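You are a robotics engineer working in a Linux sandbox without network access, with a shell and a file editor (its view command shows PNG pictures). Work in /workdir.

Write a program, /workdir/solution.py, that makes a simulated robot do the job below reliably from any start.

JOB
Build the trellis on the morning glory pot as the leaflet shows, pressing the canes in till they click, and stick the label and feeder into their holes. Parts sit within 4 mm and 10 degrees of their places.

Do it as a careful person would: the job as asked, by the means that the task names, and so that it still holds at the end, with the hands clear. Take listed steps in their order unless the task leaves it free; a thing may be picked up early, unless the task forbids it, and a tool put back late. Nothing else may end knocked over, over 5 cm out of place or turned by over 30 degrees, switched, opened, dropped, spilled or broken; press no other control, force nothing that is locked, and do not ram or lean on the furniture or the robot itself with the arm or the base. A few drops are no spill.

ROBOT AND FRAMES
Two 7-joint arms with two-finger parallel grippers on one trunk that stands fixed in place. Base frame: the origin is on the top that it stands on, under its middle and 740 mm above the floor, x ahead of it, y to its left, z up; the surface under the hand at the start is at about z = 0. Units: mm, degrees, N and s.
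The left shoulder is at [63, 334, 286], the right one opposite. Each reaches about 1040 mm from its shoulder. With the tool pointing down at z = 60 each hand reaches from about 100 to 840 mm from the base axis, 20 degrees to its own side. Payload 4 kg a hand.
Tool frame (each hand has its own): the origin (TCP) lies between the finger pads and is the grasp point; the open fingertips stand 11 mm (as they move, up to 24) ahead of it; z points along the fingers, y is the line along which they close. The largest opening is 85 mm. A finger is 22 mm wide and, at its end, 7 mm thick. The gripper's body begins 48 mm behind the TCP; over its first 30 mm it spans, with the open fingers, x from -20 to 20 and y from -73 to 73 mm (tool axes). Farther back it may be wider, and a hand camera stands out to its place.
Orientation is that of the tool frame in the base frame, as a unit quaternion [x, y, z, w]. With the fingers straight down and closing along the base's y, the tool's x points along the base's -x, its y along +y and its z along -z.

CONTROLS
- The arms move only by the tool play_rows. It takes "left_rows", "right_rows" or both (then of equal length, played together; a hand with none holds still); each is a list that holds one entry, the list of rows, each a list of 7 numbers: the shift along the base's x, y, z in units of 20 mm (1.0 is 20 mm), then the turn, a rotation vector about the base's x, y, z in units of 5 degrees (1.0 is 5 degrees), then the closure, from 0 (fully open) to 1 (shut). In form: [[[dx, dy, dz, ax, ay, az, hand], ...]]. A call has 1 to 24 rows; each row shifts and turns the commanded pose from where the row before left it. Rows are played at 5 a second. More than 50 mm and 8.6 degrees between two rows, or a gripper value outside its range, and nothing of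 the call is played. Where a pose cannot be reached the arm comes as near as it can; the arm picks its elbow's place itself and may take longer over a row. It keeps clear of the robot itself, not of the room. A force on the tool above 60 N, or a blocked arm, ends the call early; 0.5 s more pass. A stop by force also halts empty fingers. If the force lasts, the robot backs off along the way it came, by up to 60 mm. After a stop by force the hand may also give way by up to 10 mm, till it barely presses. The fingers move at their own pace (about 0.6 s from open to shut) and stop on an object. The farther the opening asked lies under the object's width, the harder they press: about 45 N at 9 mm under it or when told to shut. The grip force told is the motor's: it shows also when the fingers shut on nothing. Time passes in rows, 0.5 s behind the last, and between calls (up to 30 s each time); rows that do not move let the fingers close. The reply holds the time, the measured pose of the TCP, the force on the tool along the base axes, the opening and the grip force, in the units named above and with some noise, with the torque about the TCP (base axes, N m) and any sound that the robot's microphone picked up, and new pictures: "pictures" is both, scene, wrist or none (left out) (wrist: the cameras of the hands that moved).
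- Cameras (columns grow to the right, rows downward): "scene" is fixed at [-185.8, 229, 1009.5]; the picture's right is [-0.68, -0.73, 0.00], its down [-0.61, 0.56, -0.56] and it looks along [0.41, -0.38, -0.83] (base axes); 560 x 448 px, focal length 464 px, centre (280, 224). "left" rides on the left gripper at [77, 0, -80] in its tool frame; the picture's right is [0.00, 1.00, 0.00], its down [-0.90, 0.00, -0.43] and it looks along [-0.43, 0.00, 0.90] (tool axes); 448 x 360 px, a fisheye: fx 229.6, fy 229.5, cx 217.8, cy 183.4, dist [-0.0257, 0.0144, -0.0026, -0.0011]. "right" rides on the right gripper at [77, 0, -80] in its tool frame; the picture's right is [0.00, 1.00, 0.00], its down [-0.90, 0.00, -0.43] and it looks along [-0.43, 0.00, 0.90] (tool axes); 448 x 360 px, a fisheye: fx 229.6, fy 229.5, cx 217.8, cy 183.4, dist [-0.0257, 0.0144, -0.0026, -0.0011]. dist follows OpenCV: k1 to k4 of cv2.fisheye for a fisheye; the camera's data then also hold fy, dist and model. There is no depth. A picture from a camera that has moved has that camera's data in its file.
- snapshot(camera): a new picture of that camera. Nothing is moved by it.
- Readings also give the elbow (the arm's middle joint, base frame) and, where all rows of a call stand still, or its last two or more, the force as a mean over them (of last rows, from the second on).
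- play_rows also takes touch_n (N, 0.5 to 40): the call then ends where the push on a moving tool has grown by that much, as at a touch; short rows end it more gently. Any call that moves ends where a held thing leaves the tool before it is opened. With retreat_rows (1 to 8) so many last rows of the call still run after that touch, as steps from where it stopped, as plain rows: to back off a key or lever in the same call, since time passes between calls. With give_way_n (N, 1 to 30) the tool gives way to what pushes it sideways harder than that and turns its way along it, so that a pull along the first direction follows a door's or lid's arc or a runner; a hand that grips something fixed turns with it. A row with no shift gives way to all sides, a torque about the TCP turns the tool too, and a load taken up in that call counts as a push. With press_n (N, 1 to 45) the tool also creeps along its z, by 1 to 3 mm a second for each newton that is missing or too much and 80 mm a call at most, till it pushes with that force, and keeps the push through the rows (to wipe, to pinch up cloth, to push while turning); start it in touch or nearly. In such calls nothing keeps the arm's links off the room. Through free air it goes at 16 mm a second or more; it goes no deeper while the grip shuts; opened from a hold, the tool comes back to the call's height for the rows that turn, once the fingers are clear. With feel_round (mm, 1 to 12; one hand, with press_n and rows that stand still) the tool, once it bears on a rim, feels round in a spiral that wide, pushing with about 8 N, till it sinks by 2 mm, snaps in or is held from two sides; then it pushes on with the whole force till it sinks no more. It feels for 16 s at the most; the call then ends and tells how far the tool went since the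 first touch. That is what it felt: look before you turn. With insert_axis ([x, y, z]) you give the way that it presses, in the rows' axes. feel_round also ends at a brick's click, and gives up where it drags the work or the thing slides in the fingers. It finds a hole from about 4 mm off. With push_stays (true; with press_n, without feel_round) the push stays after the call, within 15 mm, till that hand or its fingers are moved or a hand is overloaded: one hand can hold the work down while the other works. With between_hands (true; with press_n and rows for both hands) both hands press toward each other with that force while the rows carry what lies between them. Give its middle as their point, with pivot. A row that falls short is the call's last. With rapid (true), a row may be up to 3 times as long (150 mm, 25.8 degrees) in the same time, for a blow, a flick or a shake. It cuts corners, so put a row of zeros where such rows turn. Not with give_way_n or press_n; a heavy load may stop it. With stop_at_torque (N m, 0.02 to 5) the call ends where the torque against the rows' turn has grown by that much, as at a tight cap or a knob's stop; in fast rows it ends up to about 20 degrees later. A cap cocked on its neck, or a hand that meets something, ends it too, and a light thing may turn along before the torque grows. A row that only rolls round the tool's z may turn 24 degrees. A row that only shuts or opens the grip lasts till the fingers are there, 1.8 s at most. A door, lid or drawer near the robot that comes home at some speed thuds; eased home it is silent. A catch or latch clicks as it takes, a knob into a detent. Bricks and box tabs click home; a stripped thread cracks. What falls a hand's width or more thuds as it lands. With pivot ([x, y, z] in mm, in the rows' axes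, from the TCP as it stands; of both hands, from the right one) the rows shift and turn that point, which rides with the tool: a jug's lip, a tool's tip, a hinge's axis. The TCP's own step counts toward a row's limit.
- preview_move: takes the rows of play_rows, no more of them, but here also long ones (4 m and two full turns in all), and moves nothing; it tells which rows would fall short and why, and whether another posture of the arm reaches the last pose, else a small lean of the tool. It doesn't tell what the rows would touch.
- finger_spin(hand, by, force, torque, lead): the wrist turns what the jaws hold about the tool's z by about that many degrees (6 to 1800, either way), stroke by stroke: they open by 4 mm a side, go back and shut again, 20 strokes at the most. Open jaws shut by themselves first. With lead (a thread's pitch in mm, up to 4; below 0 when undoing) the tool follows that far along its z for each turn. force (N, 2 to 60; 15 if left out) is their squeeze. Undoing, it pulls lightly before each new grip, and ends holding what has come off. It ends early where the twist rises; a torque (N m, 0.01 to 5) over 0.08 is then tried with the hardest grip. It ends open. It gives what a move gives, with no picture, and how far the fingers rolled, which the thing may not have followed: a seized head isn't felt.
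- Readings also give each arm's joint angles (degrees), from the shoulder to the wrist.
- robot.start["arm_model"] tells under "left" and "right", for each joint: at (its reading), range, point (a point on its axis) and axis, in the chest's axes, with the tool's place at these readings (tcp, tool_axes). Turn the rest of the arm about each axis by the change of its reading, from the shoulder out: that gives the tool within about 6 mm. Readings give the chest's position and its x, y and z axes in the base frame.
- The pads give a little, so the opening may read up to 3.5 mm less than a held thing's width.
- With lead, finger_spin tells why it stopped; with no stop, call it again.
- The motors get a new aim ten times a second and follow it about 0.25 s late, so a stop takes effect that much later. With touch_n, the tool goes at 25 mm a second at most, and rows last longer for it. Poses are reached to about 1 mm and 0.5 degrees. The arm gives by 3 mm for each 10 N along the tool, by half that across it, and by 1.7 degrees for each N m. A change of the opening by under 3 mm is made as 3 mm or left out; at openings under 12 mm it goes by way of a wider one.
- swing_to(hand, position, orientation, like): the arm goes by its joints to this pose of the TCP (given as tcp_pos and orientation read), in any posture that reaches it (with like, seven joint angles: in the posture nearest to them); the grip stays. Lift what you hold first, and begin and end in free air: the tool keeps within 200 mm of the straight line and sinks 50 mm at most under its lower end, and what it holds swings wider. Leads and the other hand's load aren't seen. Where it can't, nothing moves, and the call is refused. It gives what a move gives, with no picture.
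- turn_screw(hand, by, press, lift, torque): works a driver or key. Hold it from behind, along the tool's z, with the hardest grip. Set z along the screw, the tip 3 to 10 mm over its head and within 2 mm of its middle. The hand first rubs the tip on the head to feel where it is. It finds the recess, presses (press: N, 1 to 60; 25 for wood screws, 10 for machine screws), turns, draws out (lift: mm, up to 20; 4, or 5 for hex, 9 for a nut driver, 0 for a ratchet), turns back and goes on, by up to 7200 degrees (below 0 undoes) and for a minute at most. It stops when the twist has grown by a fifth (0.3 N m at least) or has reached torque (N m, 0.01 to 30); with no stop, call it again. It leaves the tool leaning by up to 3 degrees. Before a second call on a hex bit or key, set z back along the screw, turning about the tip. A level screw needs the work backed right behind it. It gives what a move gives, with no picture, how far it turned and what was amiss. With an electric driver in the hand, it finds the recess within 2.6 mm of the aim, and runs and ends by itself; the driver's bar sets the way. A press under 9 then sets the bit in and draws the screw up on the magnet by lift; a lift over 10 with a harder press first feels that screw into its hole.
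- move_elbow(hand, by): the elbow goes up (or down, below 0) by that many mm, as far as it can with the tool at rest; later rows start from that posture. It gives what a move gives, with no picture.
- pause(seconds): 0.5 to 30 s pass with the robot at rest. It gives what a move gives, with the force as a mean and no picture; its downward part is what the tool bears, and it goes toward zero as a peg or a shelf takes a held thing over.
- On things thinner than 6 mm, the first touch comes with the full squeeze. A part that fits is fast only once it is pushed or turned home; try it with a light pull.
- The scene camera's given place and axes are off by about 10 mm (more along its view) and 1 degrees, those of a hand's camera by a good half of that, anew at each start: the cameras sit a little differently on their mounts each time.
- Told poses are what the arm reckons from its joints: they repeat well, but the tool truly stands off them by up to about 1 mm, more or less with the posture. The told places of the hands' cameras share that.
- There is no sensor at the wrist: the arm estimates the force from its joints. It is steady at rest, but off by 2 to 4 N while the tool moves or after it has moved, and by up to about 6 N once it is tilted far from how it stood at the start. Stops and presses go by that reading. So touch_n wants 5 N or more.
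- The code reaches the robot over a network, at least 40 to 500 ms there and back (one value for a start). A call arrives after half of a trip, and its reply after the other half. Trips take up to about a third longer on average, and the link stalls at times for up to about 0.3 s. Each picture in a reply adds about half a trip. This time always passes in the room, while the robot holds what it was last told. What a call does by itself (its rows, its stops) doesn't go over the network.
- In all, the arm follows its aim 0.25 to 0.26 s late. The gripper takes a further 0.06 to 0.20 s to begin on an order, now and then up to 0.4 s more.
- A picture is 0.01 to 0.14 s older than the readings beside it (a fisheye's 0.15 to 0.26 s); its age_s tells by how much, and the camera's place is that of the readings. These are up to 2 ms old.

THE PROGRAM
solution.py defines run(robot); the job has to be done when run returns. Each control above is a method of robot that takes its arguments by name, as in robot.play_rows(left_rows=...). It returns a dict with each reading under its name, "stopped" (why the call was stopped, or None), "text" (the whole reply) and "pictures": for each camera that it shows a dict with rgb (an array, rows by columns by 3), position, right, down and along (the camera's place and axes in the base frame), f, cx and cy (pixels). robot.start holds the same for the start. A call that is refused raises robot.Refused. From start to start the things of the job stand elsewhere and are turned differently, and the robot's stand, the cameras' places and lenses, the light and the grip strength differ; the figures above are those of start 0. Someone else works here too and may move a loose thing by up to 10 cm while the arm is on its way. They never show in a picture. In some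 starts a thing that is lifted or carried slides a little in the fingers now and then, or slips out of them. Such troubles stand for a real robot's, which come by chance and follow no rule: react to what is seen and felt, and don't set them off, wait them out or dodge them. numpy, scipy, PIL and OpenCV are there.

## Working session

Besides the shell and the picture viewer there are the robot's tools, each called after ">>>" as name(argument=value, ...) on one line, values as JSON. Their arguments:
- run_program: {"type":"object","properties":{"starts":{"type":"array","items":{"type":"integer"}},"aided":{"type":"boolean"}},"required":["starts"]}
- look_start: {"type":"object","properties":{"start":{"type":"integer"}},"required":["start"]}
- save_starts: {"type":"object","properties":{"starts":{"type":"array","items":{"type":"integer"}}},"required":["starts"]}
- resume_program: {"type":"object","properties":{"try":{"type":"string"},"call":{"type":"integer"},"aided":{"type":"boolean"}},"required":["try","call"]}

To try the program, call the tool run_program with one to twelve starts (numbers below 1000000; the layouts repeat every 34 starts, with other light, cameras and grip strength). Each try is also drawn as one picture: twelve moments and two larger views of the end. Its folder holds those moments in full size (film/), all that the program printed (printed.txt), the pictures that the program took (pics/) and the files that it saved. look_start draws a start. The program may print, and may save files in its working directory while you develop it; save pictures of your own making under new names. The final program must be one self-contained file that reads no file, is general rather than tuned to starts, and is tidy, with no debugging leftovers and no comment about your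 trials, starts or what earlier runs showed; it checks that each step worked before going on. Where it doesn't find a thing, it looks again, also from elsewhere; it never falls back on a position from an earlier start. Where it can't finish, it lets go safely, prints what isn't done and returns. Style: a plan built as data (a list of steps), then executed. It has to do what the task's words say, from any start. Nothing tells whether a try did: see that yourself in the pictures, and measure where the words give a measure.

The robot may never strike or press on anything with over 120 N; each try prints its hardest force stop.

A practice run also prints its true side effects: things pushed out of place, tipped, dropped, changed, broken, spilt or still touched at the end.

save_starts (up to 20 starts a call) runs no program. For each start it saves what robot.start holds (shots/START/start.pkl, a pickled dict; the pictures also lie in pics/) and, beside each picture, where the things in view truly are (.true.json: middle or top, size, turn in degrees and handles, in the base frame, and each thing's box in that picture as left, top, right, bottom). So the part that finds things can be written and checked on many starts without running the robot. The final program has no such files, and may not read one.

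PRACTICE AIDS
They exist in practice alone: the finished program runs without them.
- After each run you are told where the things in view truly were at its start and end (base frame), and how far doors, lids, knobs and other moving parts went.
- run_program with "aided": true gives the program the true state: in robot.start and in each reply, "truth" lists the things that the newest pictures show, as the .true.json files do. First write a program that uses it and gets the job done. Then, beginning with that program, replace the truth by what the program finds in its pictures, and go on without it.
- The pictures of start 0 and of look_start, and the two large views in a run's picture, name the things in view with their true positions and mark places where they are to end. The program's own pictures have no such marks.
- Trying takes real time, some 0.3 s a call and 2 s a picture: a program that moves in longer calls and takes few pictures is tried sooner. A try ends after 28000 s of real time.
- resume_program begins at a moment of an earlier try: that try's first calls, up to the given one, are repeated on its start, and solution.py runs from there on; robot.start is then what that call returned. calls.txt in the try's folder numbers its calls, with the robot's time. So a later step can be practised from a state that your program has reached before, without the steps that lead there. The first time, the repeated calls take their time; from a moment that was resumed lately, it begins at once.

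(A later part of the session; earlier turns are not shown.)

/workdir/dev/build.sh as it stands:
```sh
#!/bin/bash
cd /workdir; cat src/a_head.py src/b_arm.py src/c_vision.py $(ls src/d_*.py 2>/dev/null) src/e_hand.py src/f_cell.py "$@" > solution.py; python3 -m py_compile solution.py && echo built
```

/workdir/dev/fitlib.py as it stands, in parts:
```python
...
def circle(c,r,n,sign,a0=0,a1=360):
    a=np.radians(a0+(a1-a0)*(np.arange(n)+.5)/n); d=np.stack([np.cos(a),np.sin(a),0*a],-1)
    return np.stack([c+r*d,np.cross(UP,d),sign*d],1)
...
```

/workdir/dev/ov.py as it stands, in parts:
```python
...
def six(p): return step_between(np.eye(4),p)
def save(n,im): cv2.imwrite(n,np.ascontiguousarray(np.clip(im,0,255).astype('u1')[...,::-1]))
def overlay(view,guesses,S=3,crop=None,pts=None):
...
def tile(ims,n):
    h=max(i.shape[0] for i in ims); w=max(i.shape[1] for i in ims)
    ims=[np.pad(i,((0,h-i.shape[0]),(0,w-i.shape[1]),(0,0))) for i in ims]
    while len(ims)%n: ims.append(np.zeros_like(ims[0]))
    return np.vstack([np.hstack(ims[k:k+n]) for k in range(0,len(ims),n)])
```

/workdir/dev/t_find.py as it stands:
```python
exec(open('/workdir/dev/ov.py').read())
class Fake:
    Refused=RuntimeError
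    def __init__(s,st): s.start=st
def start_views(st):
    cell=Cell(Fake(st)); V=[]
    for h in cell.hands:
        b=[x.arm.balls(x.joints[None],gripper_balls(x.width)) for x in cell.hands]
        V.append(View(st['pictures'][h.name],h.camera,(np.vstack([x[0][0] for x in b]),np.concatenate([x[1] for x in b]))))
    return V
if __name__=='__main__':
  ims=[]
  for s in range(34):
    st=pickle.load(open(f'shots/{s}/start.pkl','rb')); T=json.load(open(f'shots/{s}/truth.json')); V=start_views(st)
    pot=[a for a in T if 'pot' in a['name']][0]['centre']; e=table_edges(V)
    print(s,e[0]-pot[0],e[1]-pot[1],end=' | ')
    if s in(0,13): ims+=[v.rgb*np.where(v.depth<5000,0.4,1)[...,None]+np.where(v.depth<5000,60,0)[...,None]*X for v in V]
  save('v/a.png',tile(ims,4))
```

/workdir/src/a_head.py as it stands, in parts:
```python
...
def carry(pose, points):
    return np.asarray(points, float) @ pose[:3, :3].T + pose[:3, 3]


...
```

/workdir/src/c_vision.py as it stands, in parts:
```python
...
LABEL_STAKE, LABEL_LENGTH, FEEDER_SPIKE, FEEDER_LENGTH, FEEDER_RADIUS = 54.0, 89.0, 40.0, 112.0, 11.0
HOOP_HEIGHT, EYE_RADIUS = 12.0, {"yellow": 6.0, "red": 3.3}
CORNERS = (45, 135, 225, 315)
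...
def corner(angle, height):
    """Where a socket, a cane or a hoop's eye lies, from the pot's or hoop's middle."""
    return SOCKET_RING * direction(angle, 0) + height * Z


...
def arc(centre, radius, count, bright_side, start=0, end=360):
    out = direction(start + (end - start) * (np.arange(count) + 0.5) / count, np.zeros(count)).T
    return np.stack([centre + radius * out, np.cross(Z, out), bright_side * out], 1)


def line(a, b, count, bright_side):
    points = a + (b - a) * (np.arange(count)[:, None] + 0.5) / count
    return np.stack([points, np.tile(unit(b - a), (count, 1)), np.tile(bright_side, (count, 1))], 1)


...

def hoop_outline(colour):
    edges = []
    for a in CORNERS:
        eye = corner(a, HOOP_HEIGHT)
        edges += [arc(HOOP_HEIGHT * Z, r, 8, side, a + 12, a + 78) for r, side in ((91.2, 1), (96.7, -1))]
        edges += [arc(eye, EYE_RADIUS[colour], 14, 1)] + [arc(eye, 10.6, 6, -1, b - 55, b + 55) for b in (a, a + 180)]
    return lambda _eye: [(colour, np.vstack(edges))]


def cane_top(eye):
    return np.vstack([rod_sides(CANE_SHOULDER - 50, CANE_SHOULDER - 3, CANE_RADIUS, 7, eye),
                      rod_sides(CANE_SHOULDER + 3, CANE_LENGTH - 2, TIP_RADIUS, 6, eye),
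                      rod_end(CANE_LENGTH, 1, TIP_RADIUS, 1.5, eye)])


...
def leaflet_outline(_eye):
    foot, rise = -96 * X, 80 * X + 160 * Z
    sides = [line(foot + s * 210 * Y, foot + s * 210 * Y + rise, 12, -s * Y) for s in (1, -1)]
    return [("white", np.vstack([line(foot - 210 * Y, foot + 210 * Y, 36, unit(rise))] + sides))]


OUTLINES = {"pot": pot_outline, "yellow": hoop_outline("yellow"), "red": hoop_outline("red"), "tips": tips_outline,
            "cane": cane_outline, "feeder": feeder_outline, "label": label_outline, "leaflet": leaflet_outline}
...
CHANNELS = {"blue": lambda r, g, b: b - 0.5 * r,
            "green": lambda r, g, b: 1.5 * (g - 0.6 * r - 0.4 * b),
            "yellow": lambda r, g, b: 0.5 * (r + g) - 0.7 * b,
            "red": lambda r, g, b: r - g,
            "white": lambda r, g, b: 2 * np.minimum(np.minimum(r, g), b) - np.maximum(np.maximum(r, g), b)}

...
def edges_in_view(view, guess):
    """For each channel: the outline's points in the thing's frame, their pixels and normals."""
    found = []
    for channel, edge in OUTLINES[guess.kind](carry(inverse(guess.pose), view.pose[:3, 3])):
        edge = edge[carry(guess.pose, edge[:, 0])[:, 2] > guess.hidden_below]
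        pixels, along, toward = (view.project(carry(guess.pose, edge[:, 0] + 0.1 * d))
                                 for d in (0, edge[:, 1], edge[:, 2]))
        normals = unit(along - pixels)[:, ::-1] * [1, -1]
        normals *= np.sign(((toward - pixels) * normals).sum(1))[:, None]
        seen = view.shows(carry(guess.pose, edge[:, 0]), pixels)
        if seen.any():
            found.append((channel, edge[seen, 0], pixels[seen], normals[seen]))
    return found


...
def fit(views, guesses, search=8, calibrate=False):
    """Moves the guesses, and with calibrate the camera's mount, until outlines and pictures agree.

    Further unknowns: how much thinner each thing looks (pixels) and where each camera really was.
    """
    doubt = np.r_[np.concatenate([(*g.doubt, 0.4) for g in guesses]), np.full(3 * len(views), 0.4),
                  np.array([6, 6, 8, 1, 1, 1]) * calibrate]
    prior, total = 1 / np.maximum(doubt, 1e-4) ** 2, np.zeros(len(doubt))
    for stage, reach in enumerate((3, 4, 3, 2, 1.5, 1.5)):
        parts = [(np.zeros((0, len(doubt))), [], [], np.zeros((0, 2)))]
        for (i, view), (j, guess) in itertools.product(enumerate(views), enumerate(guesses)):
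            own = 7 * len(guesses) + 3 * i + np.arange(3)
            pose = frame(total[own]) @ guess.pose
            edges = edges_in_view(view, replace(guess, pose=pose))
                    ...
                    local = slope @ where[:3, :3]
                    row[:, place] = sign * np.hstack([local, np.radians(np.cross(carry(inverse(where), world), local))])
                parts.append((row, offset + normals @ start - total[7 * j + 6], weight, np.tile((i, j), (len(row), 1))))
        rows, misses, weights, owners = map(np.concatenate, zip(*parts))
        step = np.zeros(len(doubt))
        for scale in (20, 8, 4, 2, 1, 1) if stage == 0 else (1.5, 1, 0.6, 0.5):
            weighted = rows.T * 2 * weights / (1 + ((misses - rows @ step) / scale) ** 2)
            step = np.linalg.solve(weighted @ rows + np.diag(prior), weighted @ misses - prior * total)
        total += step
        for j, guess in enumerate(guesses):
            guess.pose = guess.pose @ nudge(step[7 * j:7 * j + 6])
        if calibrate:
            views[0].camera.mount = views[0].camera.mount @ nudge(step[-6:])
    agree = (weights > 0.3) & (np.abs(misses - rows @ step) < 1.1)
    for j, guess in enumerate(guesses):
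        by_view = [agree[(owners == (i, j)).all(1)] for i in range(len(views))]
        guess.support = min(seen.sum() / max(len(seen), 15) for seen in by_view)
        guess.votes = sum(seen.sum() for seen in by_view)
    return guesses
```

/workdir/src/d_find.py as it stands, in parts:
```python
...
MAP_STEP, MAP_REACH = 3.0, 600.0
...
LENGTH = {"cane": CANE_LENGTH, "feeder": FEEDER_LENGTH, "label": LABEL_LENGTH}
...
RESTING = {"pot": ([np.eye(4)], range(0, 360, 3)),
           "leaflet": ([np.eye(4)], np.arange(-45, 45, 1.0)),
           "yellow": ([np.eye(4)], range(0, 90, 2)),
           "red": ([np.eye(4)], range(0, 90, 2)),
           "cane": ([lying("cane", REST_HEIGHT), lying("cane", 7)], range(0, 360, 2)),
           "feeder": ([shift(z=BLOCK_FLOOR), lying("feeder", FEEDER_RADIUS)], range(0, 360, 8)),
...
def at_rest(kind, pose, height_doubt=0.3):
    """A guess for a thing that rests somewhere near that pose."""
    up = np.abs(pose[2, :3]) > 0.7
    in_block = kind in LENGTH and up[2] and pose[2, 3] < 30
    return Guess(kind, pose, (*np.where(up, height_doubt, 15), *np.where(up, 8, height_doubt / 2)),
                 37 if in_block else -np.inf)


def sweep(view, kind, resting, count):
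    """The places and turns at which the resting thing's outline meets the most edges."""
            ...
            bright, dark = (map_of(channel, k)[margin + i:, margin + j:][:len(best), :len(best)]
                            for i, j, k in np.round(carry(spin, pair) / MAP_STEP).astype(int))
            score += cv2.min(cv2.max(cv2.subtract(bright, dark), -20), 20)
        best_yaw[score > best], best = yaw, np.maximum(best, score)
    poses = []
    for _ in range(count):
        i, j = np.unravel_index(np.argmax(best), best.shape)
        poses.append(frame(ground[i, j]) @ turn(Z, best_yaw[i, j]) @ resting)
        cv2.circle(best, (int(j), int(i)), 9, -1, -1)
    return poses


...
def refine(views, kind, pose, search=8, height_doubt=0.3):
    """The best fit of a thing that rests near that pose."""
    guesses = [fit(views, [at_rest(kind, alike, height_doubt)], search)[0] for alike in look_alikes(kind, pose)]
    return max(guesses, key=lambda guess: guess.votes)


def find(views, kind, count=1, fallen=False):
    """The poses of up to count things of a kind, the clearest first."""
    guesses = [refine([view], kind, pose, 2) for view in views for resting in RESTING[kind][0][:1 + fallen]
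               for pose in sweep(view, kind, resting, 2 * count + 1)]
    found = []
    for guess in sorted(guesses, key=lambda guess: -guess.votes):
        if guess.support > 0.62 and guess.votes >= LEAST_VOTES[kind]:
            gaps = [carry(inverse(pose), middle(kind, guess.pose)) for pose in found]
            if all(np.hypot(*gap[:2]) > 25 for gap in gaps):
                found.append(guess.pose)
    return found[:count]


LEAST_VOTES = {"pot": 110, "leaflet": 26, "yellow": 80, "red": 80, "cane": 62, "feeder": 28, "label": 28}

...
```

```bash
cd /workdir; python3 - <<'EOF'
p='src/c_vision.py'; s=open(p).read()
s=s.replace('"red": lambda r, g, b: r - g,','"red": lambda r, g, b: 1.5 * (r - 1.26 * g),')
s=s.replace('''        total += step
        for j, guess in enumerate(guesses):
''','''        total += step
        for j, guess in enumerate(guesses):
            total[7 * j + 6] = np.clip(total[7 * j + 6], -0.6, 0.6)
''')
s=s.replace('(*g.doubt, 0.4) for g','(*g.doubt, 0.15) for g')
s=s.replace('''            total[7 * j + 6] = np.clip(total[7 * j + 6], -0.6, 0.6)
''','')
s=s.replace('''    agree = (weights > 0.3) & (np.abs(misses - rows @ step) < 1.1)
''','''    agree = (weights > 0.3) & (np.abs(misses - rows @ step) < 1.1)
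''')
s=s.replace('guess.support = min(seen.sum() / max(len(seen), 15) for seen in by_view)','guess.support = min(seen.sum() / max(len(seen), 15) for seen in by_view) * (abs(total[7 * j + 6]) < 0.9)')
open(p,'w').write(s)
p='src/d_find.py'; s=open(p).read()
s=s.replace('''        cv2.circle(best, (int(j), int(i)), 9, -1, -1)
''','''        along = poses[-1][1::-1, 2] * LENGTH.get(kind, 0) / MAP_STEP
        cv2.line(best, *(np.int32((j, i) + s * along).tolist() for s in (1, -1)), -1, 18)
''')
s=s.replace('2 * count + 1','count + 2')
open(p,'w').write(s)
EOF
dev/build.sh; export OMP_NUM_THREADS=1 OPENBLAS_NUM_THREADS=1; (python3 dev/t_find2.py 0 1 3 5 8 10 12 > /tmp/o1 2>&1 & python3 dev/t_find2.py 15 18 19 20 26 28 33 > /tmp/o2 2>&1; wait); cat /tmp/o1 /tmp/o2
python3 -c "
import cv2,numpy as np,json
print([a for a in json.load(open('shots/18/truth.json')) if 'leaf' in a['name']])
import glob
for f in glob.glob('shots/18/pics/*.true.json'): print(f,[a['centre'] for a in (lambda j: j if isinstance(j,list) else j['things'])(json.load(open(f))) if 'leaf' in a['name']])
cv2.imwrite('v/a.png',np.hstack([cv2.imread(f'shots/{s}/pics/000_{h}.png') for s,h in((18,'left'),(10,'right'),(5,'right'),(1,'right'))]))"
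```

```text
built
 0 edges 340 -550 |pot 4/0(218,1.0) |lea 2/1(51,0.8) |yel 270/-3(114,0.7) |red 3/-0(137,0.8) |can 4/0(98,1.0) 4/1(97,1.0) |lab 4/-1(53,1.0) |fee 5/-0(42,1.0) 6s
 1 edges 345 -565 |pot 11/-1(195,1.0) |lea 14/-0(52,0.9) |yel NONE |red 9/0(108,0.6) |can 10/-0(100,1.0) 12/0(100,1.0) 13/-0(96,1.0) 14/-0(91,1.0) |lab 3/-0(53,1.0) |fee 3/-0(41,1.0) 6s
 3 edges 330 -555 |pot 7/0(231,1.0) |lea 9/1(55,0.9) |yel 8/-0(125,1.0) |red NONE |can 9/1(98,1.0) 10/1(97,1.0) 10/-179(98,1.0) 9/-179(94,0.9) |lab 7/1(53,1.0) |fee 8/-0(42,1.0) 6s
 5 edges 340 -535 |pot 6/-0(225,0.9) |lea 192/0(51,0.8) |yel NONE |red NONE |can 9/0(98,1.0) 8/0(97,1.0) 10/0(92,0.9) 9/0(89,0.9) |lab 14/-0(53,1.0) |fee NONE 6s
 8 edges 330 -555 |pot 6/1(219,0.9) |lea 6/-0(45,0.8) |yel 6/1(168,1.0) |red NONE |can 5/-0(99,1.0) 5/-0(90,0.9) |lab 2/-0(53,1.0) |fee 3/-0(42,1.0) 6s
10 edges 320 -535 |pot NONE |lea 19/0(43,0.7) |yel NONE |red NONE |can 3/-0(88,0.9) 4/-0(86,0.9) |lab 8/0(51,1.0) |fee 9/0(42,1.0) 6s
12 edges 335 -560 |pot 9/-1(228,1.0) |lea 3/-1(54,0.9) |yel NONE |red NONE |can 9/-0(100,1.0) 9/-1(100,1.0) 10/-0(100,1.0) |lab 11/0(53,1.0) |fee 12/-0(42,1.0) 6s
15 edges 340 -560 |pot 2/0(213,0.9) |lea 3/1(57,0.9) |yel 4/-1(167,1.0) |red 3/-1(86,0.7) |can 2/-0(100,1.0) 2/-0(99,1.0) 13/-1(98,1.0) |lab 6/1(53,1.0) |fee 2/0(42,1.0) 6s
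18 edges 335 -570 |pot 6/-0(223,0.9) |lea 201/-1(54,0.9) |yel 10/0(131,0.8) |red NONE |can 9/0(99,1.0) 6/0(99,1.0) 7/0(100,1.0) 20/1(88,0.9) |lab 4/0(53,1.0) |fee 5/-0(42,1.0) 6s
19 edges 330 -545 |pot 1/-0(213,0.9) |lea 10/0(47,0.8) |yel 3/0(164,1.0) |red NONE |can 4/-0(100,1.0) 3/0(99,1.0) 3/-0(99,1.0) 4/0(92,1.0) |lab 1/0(53,1.0) |fee 2/-0(42,1.0) 6s
20 edges 340 -545 |pot 4/-0(228,0.9) |lea 3/1(51,0.8) |yel 5/-1(168,1.0) |red NONE |can 7/1(100,1.0) 5/-0(100,1.0) 5/-0(100,1.0) 4/-0(91,1.0) |lab 5/-1(53,1.0) |fee 5/-0(42,1.0) 6s
26 edges 330 -545 |pot 1/-0(232,1.0) |lea 5/-0(51,0.8) |yel 3/-0(168,1.0) |red NONE |can 5/-0(100,1.0) 3/-1(100,1.0) 3/-1(100,1.0) 3/-1(100,1.0) |lab 5/1(53,1.0) |fee 4/-0(42,1.0) 6s
28 edges 325 -540 |pot 10/0(207,0.9) |lea 11/1(54,0.9) |yel 10/-0(137,0.8) |red NONE |can 10/0(100,1.0) 10/0(100,1.0) 10/0(99,1.0) 10/0(100,1.0) |lab 14/-2(52,1.0) |fee 13/-0(42,1.0) 6s
33 edges 345 -555 |pot 7/-0(231,1.0) |lea 6/0(55,0.9) |yel 4/-1(166,1.0) |red NONE |can 2/0(74,1.0) |lab 12/1(53,1.0) |fee 18/0(40,1.0) 6s
[{'name': 'trellis leaflet', 'centre': [616.0, 479.0, 133.0], 'size': [420.0, 193.0, 265.0], 'yaw': -92.0, 'tilt': 0, 'foot_top_z': [0.0, 265.0], 'box': [304, 190, 474, 361]}]
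shots/18/pics/000_scene.true.json [[616.0, 479.0, 133.0]]
shots/18/pics/000_right.true.json [[616.0, 479.0, 133.0]]
shots/18/pics/000_left.true.json [[616.0, 479.0, 133.0]]
```

View /workdir/v/a.png

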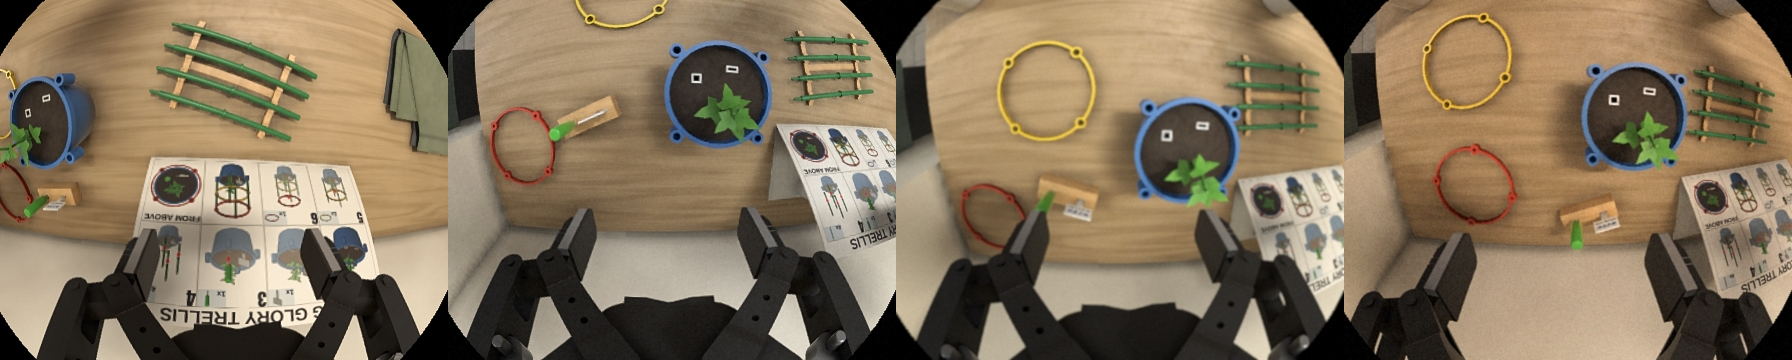

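```bash
cd /workdir; python3 - <<'EOF'
p='src/d_find.py'; s=open(p).read()
s=s.replace('''    guesses = [refine([view], kind, pose, 2) for view in views for resting in RESTING[kind][0][:1 + fallen]
               for pose in sweep(view, kind, resting, count + 2)]''','''    guesses = [refine([view], kind, pose, 2, 0.6 if view.camera.calibrated else 6) for view in views
               for resting in RESTING[kind][0][:1 + fallen] for pose in sweep(view, kind, resting, count + 2)]''')
s=s.replace('*np.where(up, 8, height_doubt / 2))','*np.where(up, 8, 0.5))')
open(p,'w').write(s)
EOF
dev/build.sh; cat > /tmp/t.py <<'EOF'
__name__='x'; exec(open('/workdir/dev/t_find.py').read())
ims=[]
for s,k,i in ((18,'leaflet',0),(5,'leaflet',0),(0,'yellow',1)):
    st=pickle.load(open(f'shots/{s}/start.pkl','rb')); v=start_views(st)[i]
    G=[]
    for p in sweep(v,k,np.eye(4),3):
        g=refine([v],k,p,2,6); print(s,six(p),six(g.pose),g.votes,g.support); G.append(g)
    ims.append(overlay(v,[max(G,key=lambda g:g.votes)],1))
save('v/a.png',tile(ims,3))
EOF
python3 /tmp/t.py
```

```text
built
18 [627.5 489.3   0.    0.    0.   -3. ] [628.   490.08  -7.19  -0.01   0.5   -2.37] 59 1.0
18 [786.5 585.3   0.    0.    0.   -3. ] [778.38 587.31  11.74   0.41   0.16  -2.26] 54 0.9
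18 [627.5 525.3   0.    0.    0.   -3. ] [626.94 521.33   0.13  -0.07   0.03  -2.4 ] 36 0.6
5 [574.1 468.4   0.    0.    0.    6. ] [575.83 468.39  -5.26  -0.18   0.51   7.  ] 58 0.9666666666666667
5 [718.1 594.4   0.    0.    0.    8. ] [713.68 594.39   4.86   0.15   0.29   7.33] 55 0.9166666666666666
5 [730.1 498.4   0.    0.    0.    7. ] [724.3  499.66   7.27   0.02  -0.01   7.27] 43 0.7166666666666667
0 [ 478.4 -572.6    0.     0.     0.    86. ] [ 478.53 -573.69    0.4     0.01   -0.06   86.7 ] 109 0.6488095238095238
0 [ 232.4 -467.6    0.     0.     0.     0. ] [ 232.51 -466.8    -3.77    0.01    0.01   -0.68] 91 1.0
0 [ 367.4 -467.6    0.     0.     0.     0. ] [ 365.46 -468.38   -3.34    0.     -0.02   -0.66] 49 0.2916666666666667
```

```bash
cd /workdir; python3 - <<'EOF'
p='src/d_find.py'; s=open(p).read()
s=s.replace('key=lambda guess: -guess.votes)','key=lambda guess: -guess.votes * guess.support ** 2)').replace('guess.support > 0.62','guess.support > 0.75')
open(p,'w').write(s)
p='src/c_vision.py'; s=open(p).read()
s=s.replace('return [("white", np.vstack([line(foot - 210','return [("paper", np.vstack([line(foot - 210')
s=s.replace('''            "white": lambda''','''            "paper": lambda r, g, b: 250 * np.clip(b / (r + 1), 0.55, 0.75),
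            "white": lambda''')
open(p,'w').write(s)
EOF
dev/build.sh; export OMP_NUM_THREADS=1 OPENBLAS_NUM_THREADS=1; (python3 dev/t_find2.py $(seq 0 16) > /tmp/o1 2>&1 & python3 dev/t_find2.py $(seq 17 33) > /tmp/o2 2>&1; wait); cat /tmp/o1 /tmp/o2 | sed 's/edges [0-9]* -[0-9]* //; s/|can.*|lab/|lab/'
```

```text
built
 0 |pot 5/0(221,1.0) |lea 2/1(60,1.0) |yel 3/0(91,1.0) |red 4/-0(148,0.9) |lab 3/-1(51,1.0) |fee 4/0(42,1.0) 6s
 1 |pot 10/-0(233,1.0) |lea 15/-0(57,1.0) |yel 11/0(168,1.0) |red NONE |lab 6/-0(55,1.0) |fee 5/0(42,1.0) 6s
 2 |pot 8/-0(238,1.0) |lea 8/-0(57,0.9) |yel 5/-0(168,1.0) |red NONE |lab 7/-0(53,1.0) |fee 7/0(42,1.0) 6s
 3 |pot 8/0(231,1.0) |lea 10/1(58,1.0) |yel 9/-0(125,1.0) |red NONE |lab 7/1(52,1.0) |fee 8/-0(42,1.0) 6s
 4 |pot 3/-0(229,1.0) |lea 6/0(55,1.0) |yel 3/-0(114,1.0) |red NONE |lab 8/-0(51,1.0) |fee 6/0(42,1.0) 6s
 5 |pot 8/-0(224,0.9) |lea 9/-0(60,1.0) |yel 6/0(167,1.0) |red NONE |lab 12/-0(51,1.0) |fee NONE 6s
 6 |pot 6/-0(210,0.9) |lea 12/1(55,0.9) |yel 8/-1(168,1.0) |red NONE |lab 5/0(53,1.0) |fee 7/-0(42,1.0) 6s
 7 |pot 5/-0(236,1.0) |lea 5/-0(57,0.9) |yel 4/-1(162,1.0) |red 4/-1(142,0.8) |lab 2/-0(53,1.0) |fee 3/-0(42,1.0) 6s
 8 |pot 7/1(220,0.9) |lea 6/-0(58,1.0) |yel 6/1(168,1.0) |red NONE |lab 4/0(53,1.0) |fee 3/-0(42,1.0) 5s
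 9 |pot 10/-0(235,1.0) |lea 8/-1(57,0.9) |yel NONE |red NONE |lab 8/1(49,1.0) |fee 8/0(42,1.0) 6s
10 |pot 6/0(240,1.0) |lea 4/-1(59,1.0) |yel NONE |red NONE |lab 9/0(50,0.9) |fee 7/-0(42,1.0) 6s
11 |pot 4/-0(218,0.9) |lea 2/0(57,1.0) |yel 2/-0(152,1.0) |red NONE |lab 17/-1(48,1.0) |fee 6/0(42,1.0) 6s
12 |pot 9/-1(228,1.0) |lea 5/-1(53,0.9) |yel 9/0(168,1.0) |red NONE |lab 2/1(55,1.0) |fee 13/-0(42,1.0) 6s
13 |pot 7/0(234,1.0) |lea 9/0(59,1.0) |yel 4/1(121,1.0) |red NONE |lab 3/-0(56,1.0) |fee 6/0(41,1.0) 6s
14 |pot 6/-0(222,0.9) |lea 6/-0(60,1.0) |yel 4/0(168,1.0) |red NONE |lab 6/0(53,1.0) |fee 5/-0(42,1.0) 6s
15 |pot 5/-0(224,0.9) |lea 3/1(59,1.0) |yel 5/-1(168,1.0) |red NONE |lab 5/1(53,1.0) |fee 4/-0(42,1.0) 5s
16 |pot 8/-0(235,1.0) |lea 7/0(58,1.0) |yel 4/0(168,1.0) |red NONE |lab 10/-0(50,1.0) |fee 10/-0(42,1.0) 5s
17 |pot 20/-0(236,1.0) |lea 19/0(55,0.9) |yel 16/-0(88,1.0) |red 18/-1(133,0.8) |lab 25/-1(47,0.9) |fee 24/0(44,1.0) 6s
18 |pot 8/-0(232,1.0) |lea 16/-0(59,1.0) |yel 9/-0(167,1.0) |red NONE |lab 7/0(55,1.0) |fee 6/-0(42,1.0) 6s
19 |pot 9/-0(214,0.9) |lea 9/0(57,0.9) |yel 2/0(168,1.0) |red NONE |lab 0/0(51,1.0) |fee 1/0(42,1.0) 6s
20 |pot 4/-0(228,0.9) |lea 2/1(58,1.0) |yel 5/-1(168,1.0) |red NONE |lab 5/-1(53,1.0) |fee 5/-0(42,1.0) 6s
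21 |pot 4/-0(222,0.9) |lea 1/0(60,1.0) |yel 4/-1(168,1.0) |red NONE |lab 3/-1(55,1.0) |fee 3/0(41,1.0) 6s
22 |pot 5/0(201,1.0) |lea 10/-0(56,1.0) |yel 6/-0(80,1.0) |red 6/0(162,1.0) |lab 4/-1(48,0.9) |fee 7/0(42,1.0) 5s
23 |pot 14/0(238,1.0) |lea 1/-0(58,1.0) |yel 2/0(163,1.0) |red NONE |lab 11/0(53,1.0) |fee 12/-0(42,1.0) 6s
24 |pot 12/0(228,0.9) |lea 4/0(60,1.0) |yel 10/0(150,1.0) |red NONE |lab 10/1(55,1.0) |fee 5/-0(42,1.0) 6s
25 |pot 9/-0(239,1.0) |lea 2/-1(59,1.0) |yel 10/0(130,1.0) |red NONE |lab 4/0(53,1.0) |fee 14/0(41,1.0) 6s
26 |pot 1/-0(231,1.0) |lea 5/-0(58,1.0) |yel 2/-0(168,1.0) |red NONE |lab 3/1(53,1.0) |fee 1/0(42,1.0) 6s
27 |pot 4/0(226,0.9) |lea 4/1(58,1.0) |yel 5/1(121,1.0) |red NONE |lab 5/1(53,1.0) |fee 6/0(42,1.0) 6s
28 |pot 2/-0(214,0.9) |lea 10/1(59,1.0) |yel 2/-0(168,1.0) |red NONE |lab 8/-1(48,1.0) |fee 12/-0(42,1.0) 6s
29 |pot 7/-0(237,1.0) |lea 8/-1(57,0.9) |yel 3/0(168,1.0) |red NONE |lab 9/-0(55,1.0) |fee 1/0(42,1.0) 6s
30 |pot 5/-0(223,0.9) |lea 7/-0(60,1.0) |yel 2/-0(168,1.0) |red NONE |lab 2/1(49,1.0) |fee 4/0(42,1.0) 6s
31 |pot 10/0(227,0.9) |lea 8/0(51,0.8) |yel 3/-0(120,1.0) |red NONE |lab 10/-0(53,1.0) |fee 6/0(42,1.0) 6s
32 |pot 8/-0(229,1.0) |lea 1/-0(59,1.0) |yel 8/-0(168,1.0) |red NONE |lab 9/-1(53,1.0) |fee 14/0(40,1.0) 5s
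33 |pot 4/-0(237,1.0) |lea 5/0(60,1.0) |yel 4/-1(168,1.0) |red NONE |lab 9/0(55,1.0) |fee 8/-0(40,1.0) 5s
```

```bash
cd /workdir; cat > /tmp/t.py <<'EOF'
__name__='x'; exec(open('/workdir/dev/t_find.py').read())
ims=[];ims2=[]
for s in (1,8,24,13):
    st=pickle.load(open(f'shots/{s}/start.pkl','rb')); v=start_views(st)[1]
    g=max((refine([v],'red',p,2,6) for p in sweep(v,'red',np.eye(4),3)),key=lambda g:g.votes); print(g.votes,g.support,six(g.pose))
    ims.append(overlay(v,[g],4,(420,420)))
    v2=copy.copy(v); c=CHANNELS['red'](*cv2.split(v.rgb)); v2.rgb=np.repeat((c*2+60)[...,None],3,2); ims2.append(overlay(v2,[],4,(420,420),carry(g.pose,[corner(a,12) for a in CORNERS])))
save('v/a.png',tile(ims+ims2,4))
EOF
python3 /tmp/t.py
```

```text
110 0.6547619047619048 [ 517.9  -227.8     4.83   -0.3     0.17   31.91]
66 0.515625 [ 566.42 -301.52    2.57   -0.02    0.04   75.89]
118 0.7023809523809523 [ 455.54 -201.38    3.64   -0.23    0.03   89.19]
121 0.7202380952380952 [ 456.04 -621.87    5.27   -0.18   -0.09    6.66]
```

View /workdir/v/a.png

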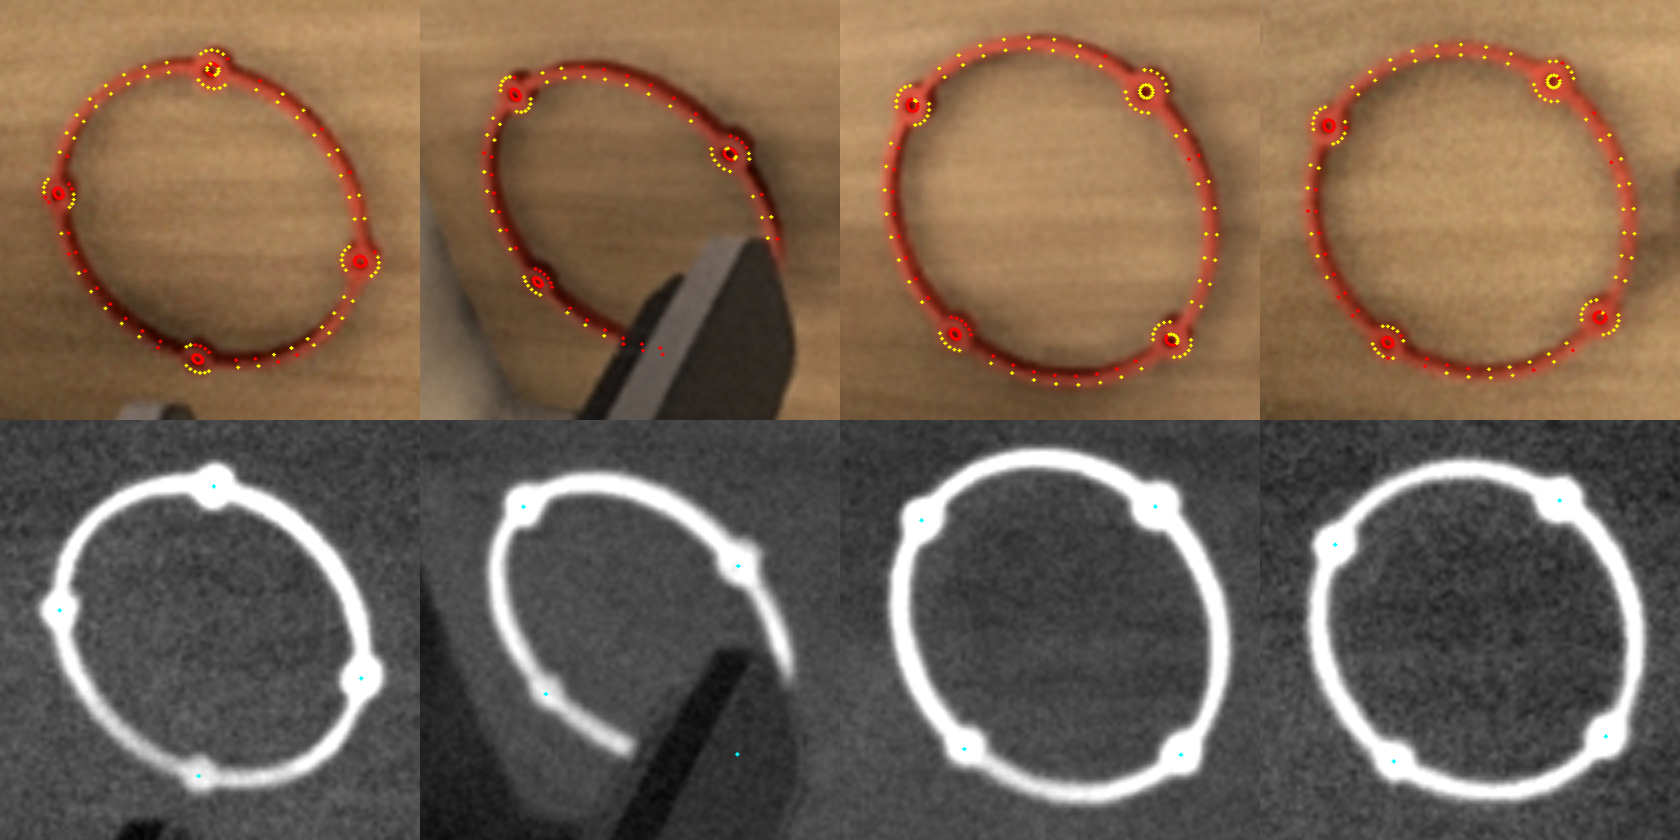

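```bash
cd /workdir; python3 - <<'EOF'
p='src/c_vision.py'; s=open(p).read()
a=s.index('def hoop_outline'); b=s.index('def cane_top')
s=s[:a]+'''def hoop_top():
    edges = []
    for a in CORNERS:
        edges += [arc(HOOP_HEIGHT * Z, r, 8, side, a + 12, a + 78) for r, side in ((91.4, 1), (96.6, -1))]
        edges += [arc(corner(a, HOOP_HEIGHT), 10.3, 6, -1, b - 60, b + 60) for b in (a, a + 180)]
    return np.vstack(edges)


def eye_holes(radius, count):
    return np.vstack([arc(corner(a, HOOP_HEIGHT), radius, count, 1) for a in CORNERS])


def yellow_outline(_eye):
    return [("yellow", np.vstack([hoop_top(), eye_holes(6.2, 12)]))]


def red_outline(eye):
    edges = hoop_top()
    edges[((eye - edges[:, 0]) * edges[:, 2]).sum(1) < 0, 0, 2] = 0
    holes = eye_holes(3.6, 8)
    return [("red", edges), ("light", holes[np.linalg.norm(holes[:, 0] - eye, axis=1) < 230])]


'''+s[b:]
s=s.replace('"yellow": hoop_outline("yellow"), "red": hoop_outline("red")','"yellow": yellow_outline, "red": red_outline')
s=s.replace('''            "paper": lambda''','''            "light": lambda r, g, b: r,
            "paper": lambda''')
s=s.replace('HOOP_HEIGHT, EYE_RADIUS = 12.0, {"yellow": 6.0, "red": 3.3}','HOOPS, HOOP_HEIGHT = ("yellow", "red"), 12.0')
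s=s.replace('''        edge = edge[carry(guess.pose, edge[:, 0])[:, 2] > guess.hidden_below]
''','''        edge = edge[carry(guess.pose, edge[:, 0])[:, 2] > guess.hidden_below]
''')
open(p,'w').write(s)
p='src/d_find.py'; s=open(p).read()
s=s.replace('"red": 80,','"red": 65,')
open(p,'w').write(s)
p='src/f_cell.py'; s=open(p).read()
s=s.replace('EYE_RADIUS','HOOPS')
open(p,'w').write(s)
EOF
dev/build.sh; export OMP_NUM_THREADS=1 OPENBLAS_NUM_THREADS=1; (python3 dev/t_find2.py $(seq 0 16) > /tmp/o1 2>&1 & python3 dev/t_find2.py $(seq 17 33) > /tmp/o2 2>&1; wait); cat /tmp/o1 /tmp/o2 | sed 's/edges.*|yel/|yel/; s/|can.*//' | paste - - -
```

```text
built
 0 |yel 3/0(87,1.0) |red 4/-0(112,1.0) 	 1 |yel 11/0(160,1.0) |red 10/-0(112,1.0) 	 2 |yel 5/-0(160,1.0) |red 7/-0(106,1.0) 
 3 |yel 9/-0(119,1.0) |red 9/0(111,1.0) 	 4 |yel 3/-0(108,1.0) |red 5/-0(110,1.0) 	 5 |yel 6/0(159,1.0) |red 4/0(83,0.9) 
 6 |yel 8/-1(160,1.0) |red 9/-0(106,1.0) 	 7 |yel 4/-1(153,1.0) |red 4/-1(111,1.0) 	 8 |yel 6/1(160,1.0) |red 4/1(83,1.0) 
 9 |yel NONE |red 7/-1(88,0.9) 	10 |yel NONE |red 6/1(109,1.0) 	11 |yel 2/-0(145,1.0) |red 5/-0(97,1.0) 
12 |yel 9/0(160,1.0) |red 6/0(85,0.9) 	13 |yel 4/0(115,1.0) |red 2/1(112,1.0) 	14 |yel 4/0(160,1.0) |red 6/-0(86,0.9) 
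15 |yel 5/-1(160,1.0) |red NONE 	16 |yel 4/0(160,1.0) |red 6/0(96,0.9) 	17 |yel 16/-0(84,1.0) |red 24/-1(112,1.0) 
18 |yel 9/-0(159,1.0) |red 9/0(78,0.9) 	19 |yel 2/0(160,1.0) |red 1/-0(105,1.0) 	20 |yel 5/-1(160,1.0) |red 4/-1(78,0.9) 
21 |yel 4/-1(160,1.0) |red 3/-0(103,0.9) 	22 |yel NONE |red 6/0(112,1.0) 	23 |yel 2/0(155,1.0) |red 12/1(112,1.0) 
24 |yel 10/0(142,1.0) |red 9/0(112,1.0) 	25 |yel 10/0(124,1.0) |red 11/0(112,1.0) 	26 |yel 2/-0(160,1.0) |red 2/0(112,1.0) 
27 |yel 5/1(115,1.0) |red NONE 	28 |yel 2/-0(160,1.0) |red 9/-0(109,1.0) 	29 |yel 3/0(160,1.0) |red 8/0(110,1.0) 
30 |yel 2/-0(159,1.0) |red 3/0(103,0.9) 	31 |yel 3/-0(114,1.0) |red 5/-0(100,1.0) 	32 |yel 8/-0(160,1.0) |red 10/0(91,0.9) 
33 |yel 4/-1(160,1.0) |red NONE 		
```

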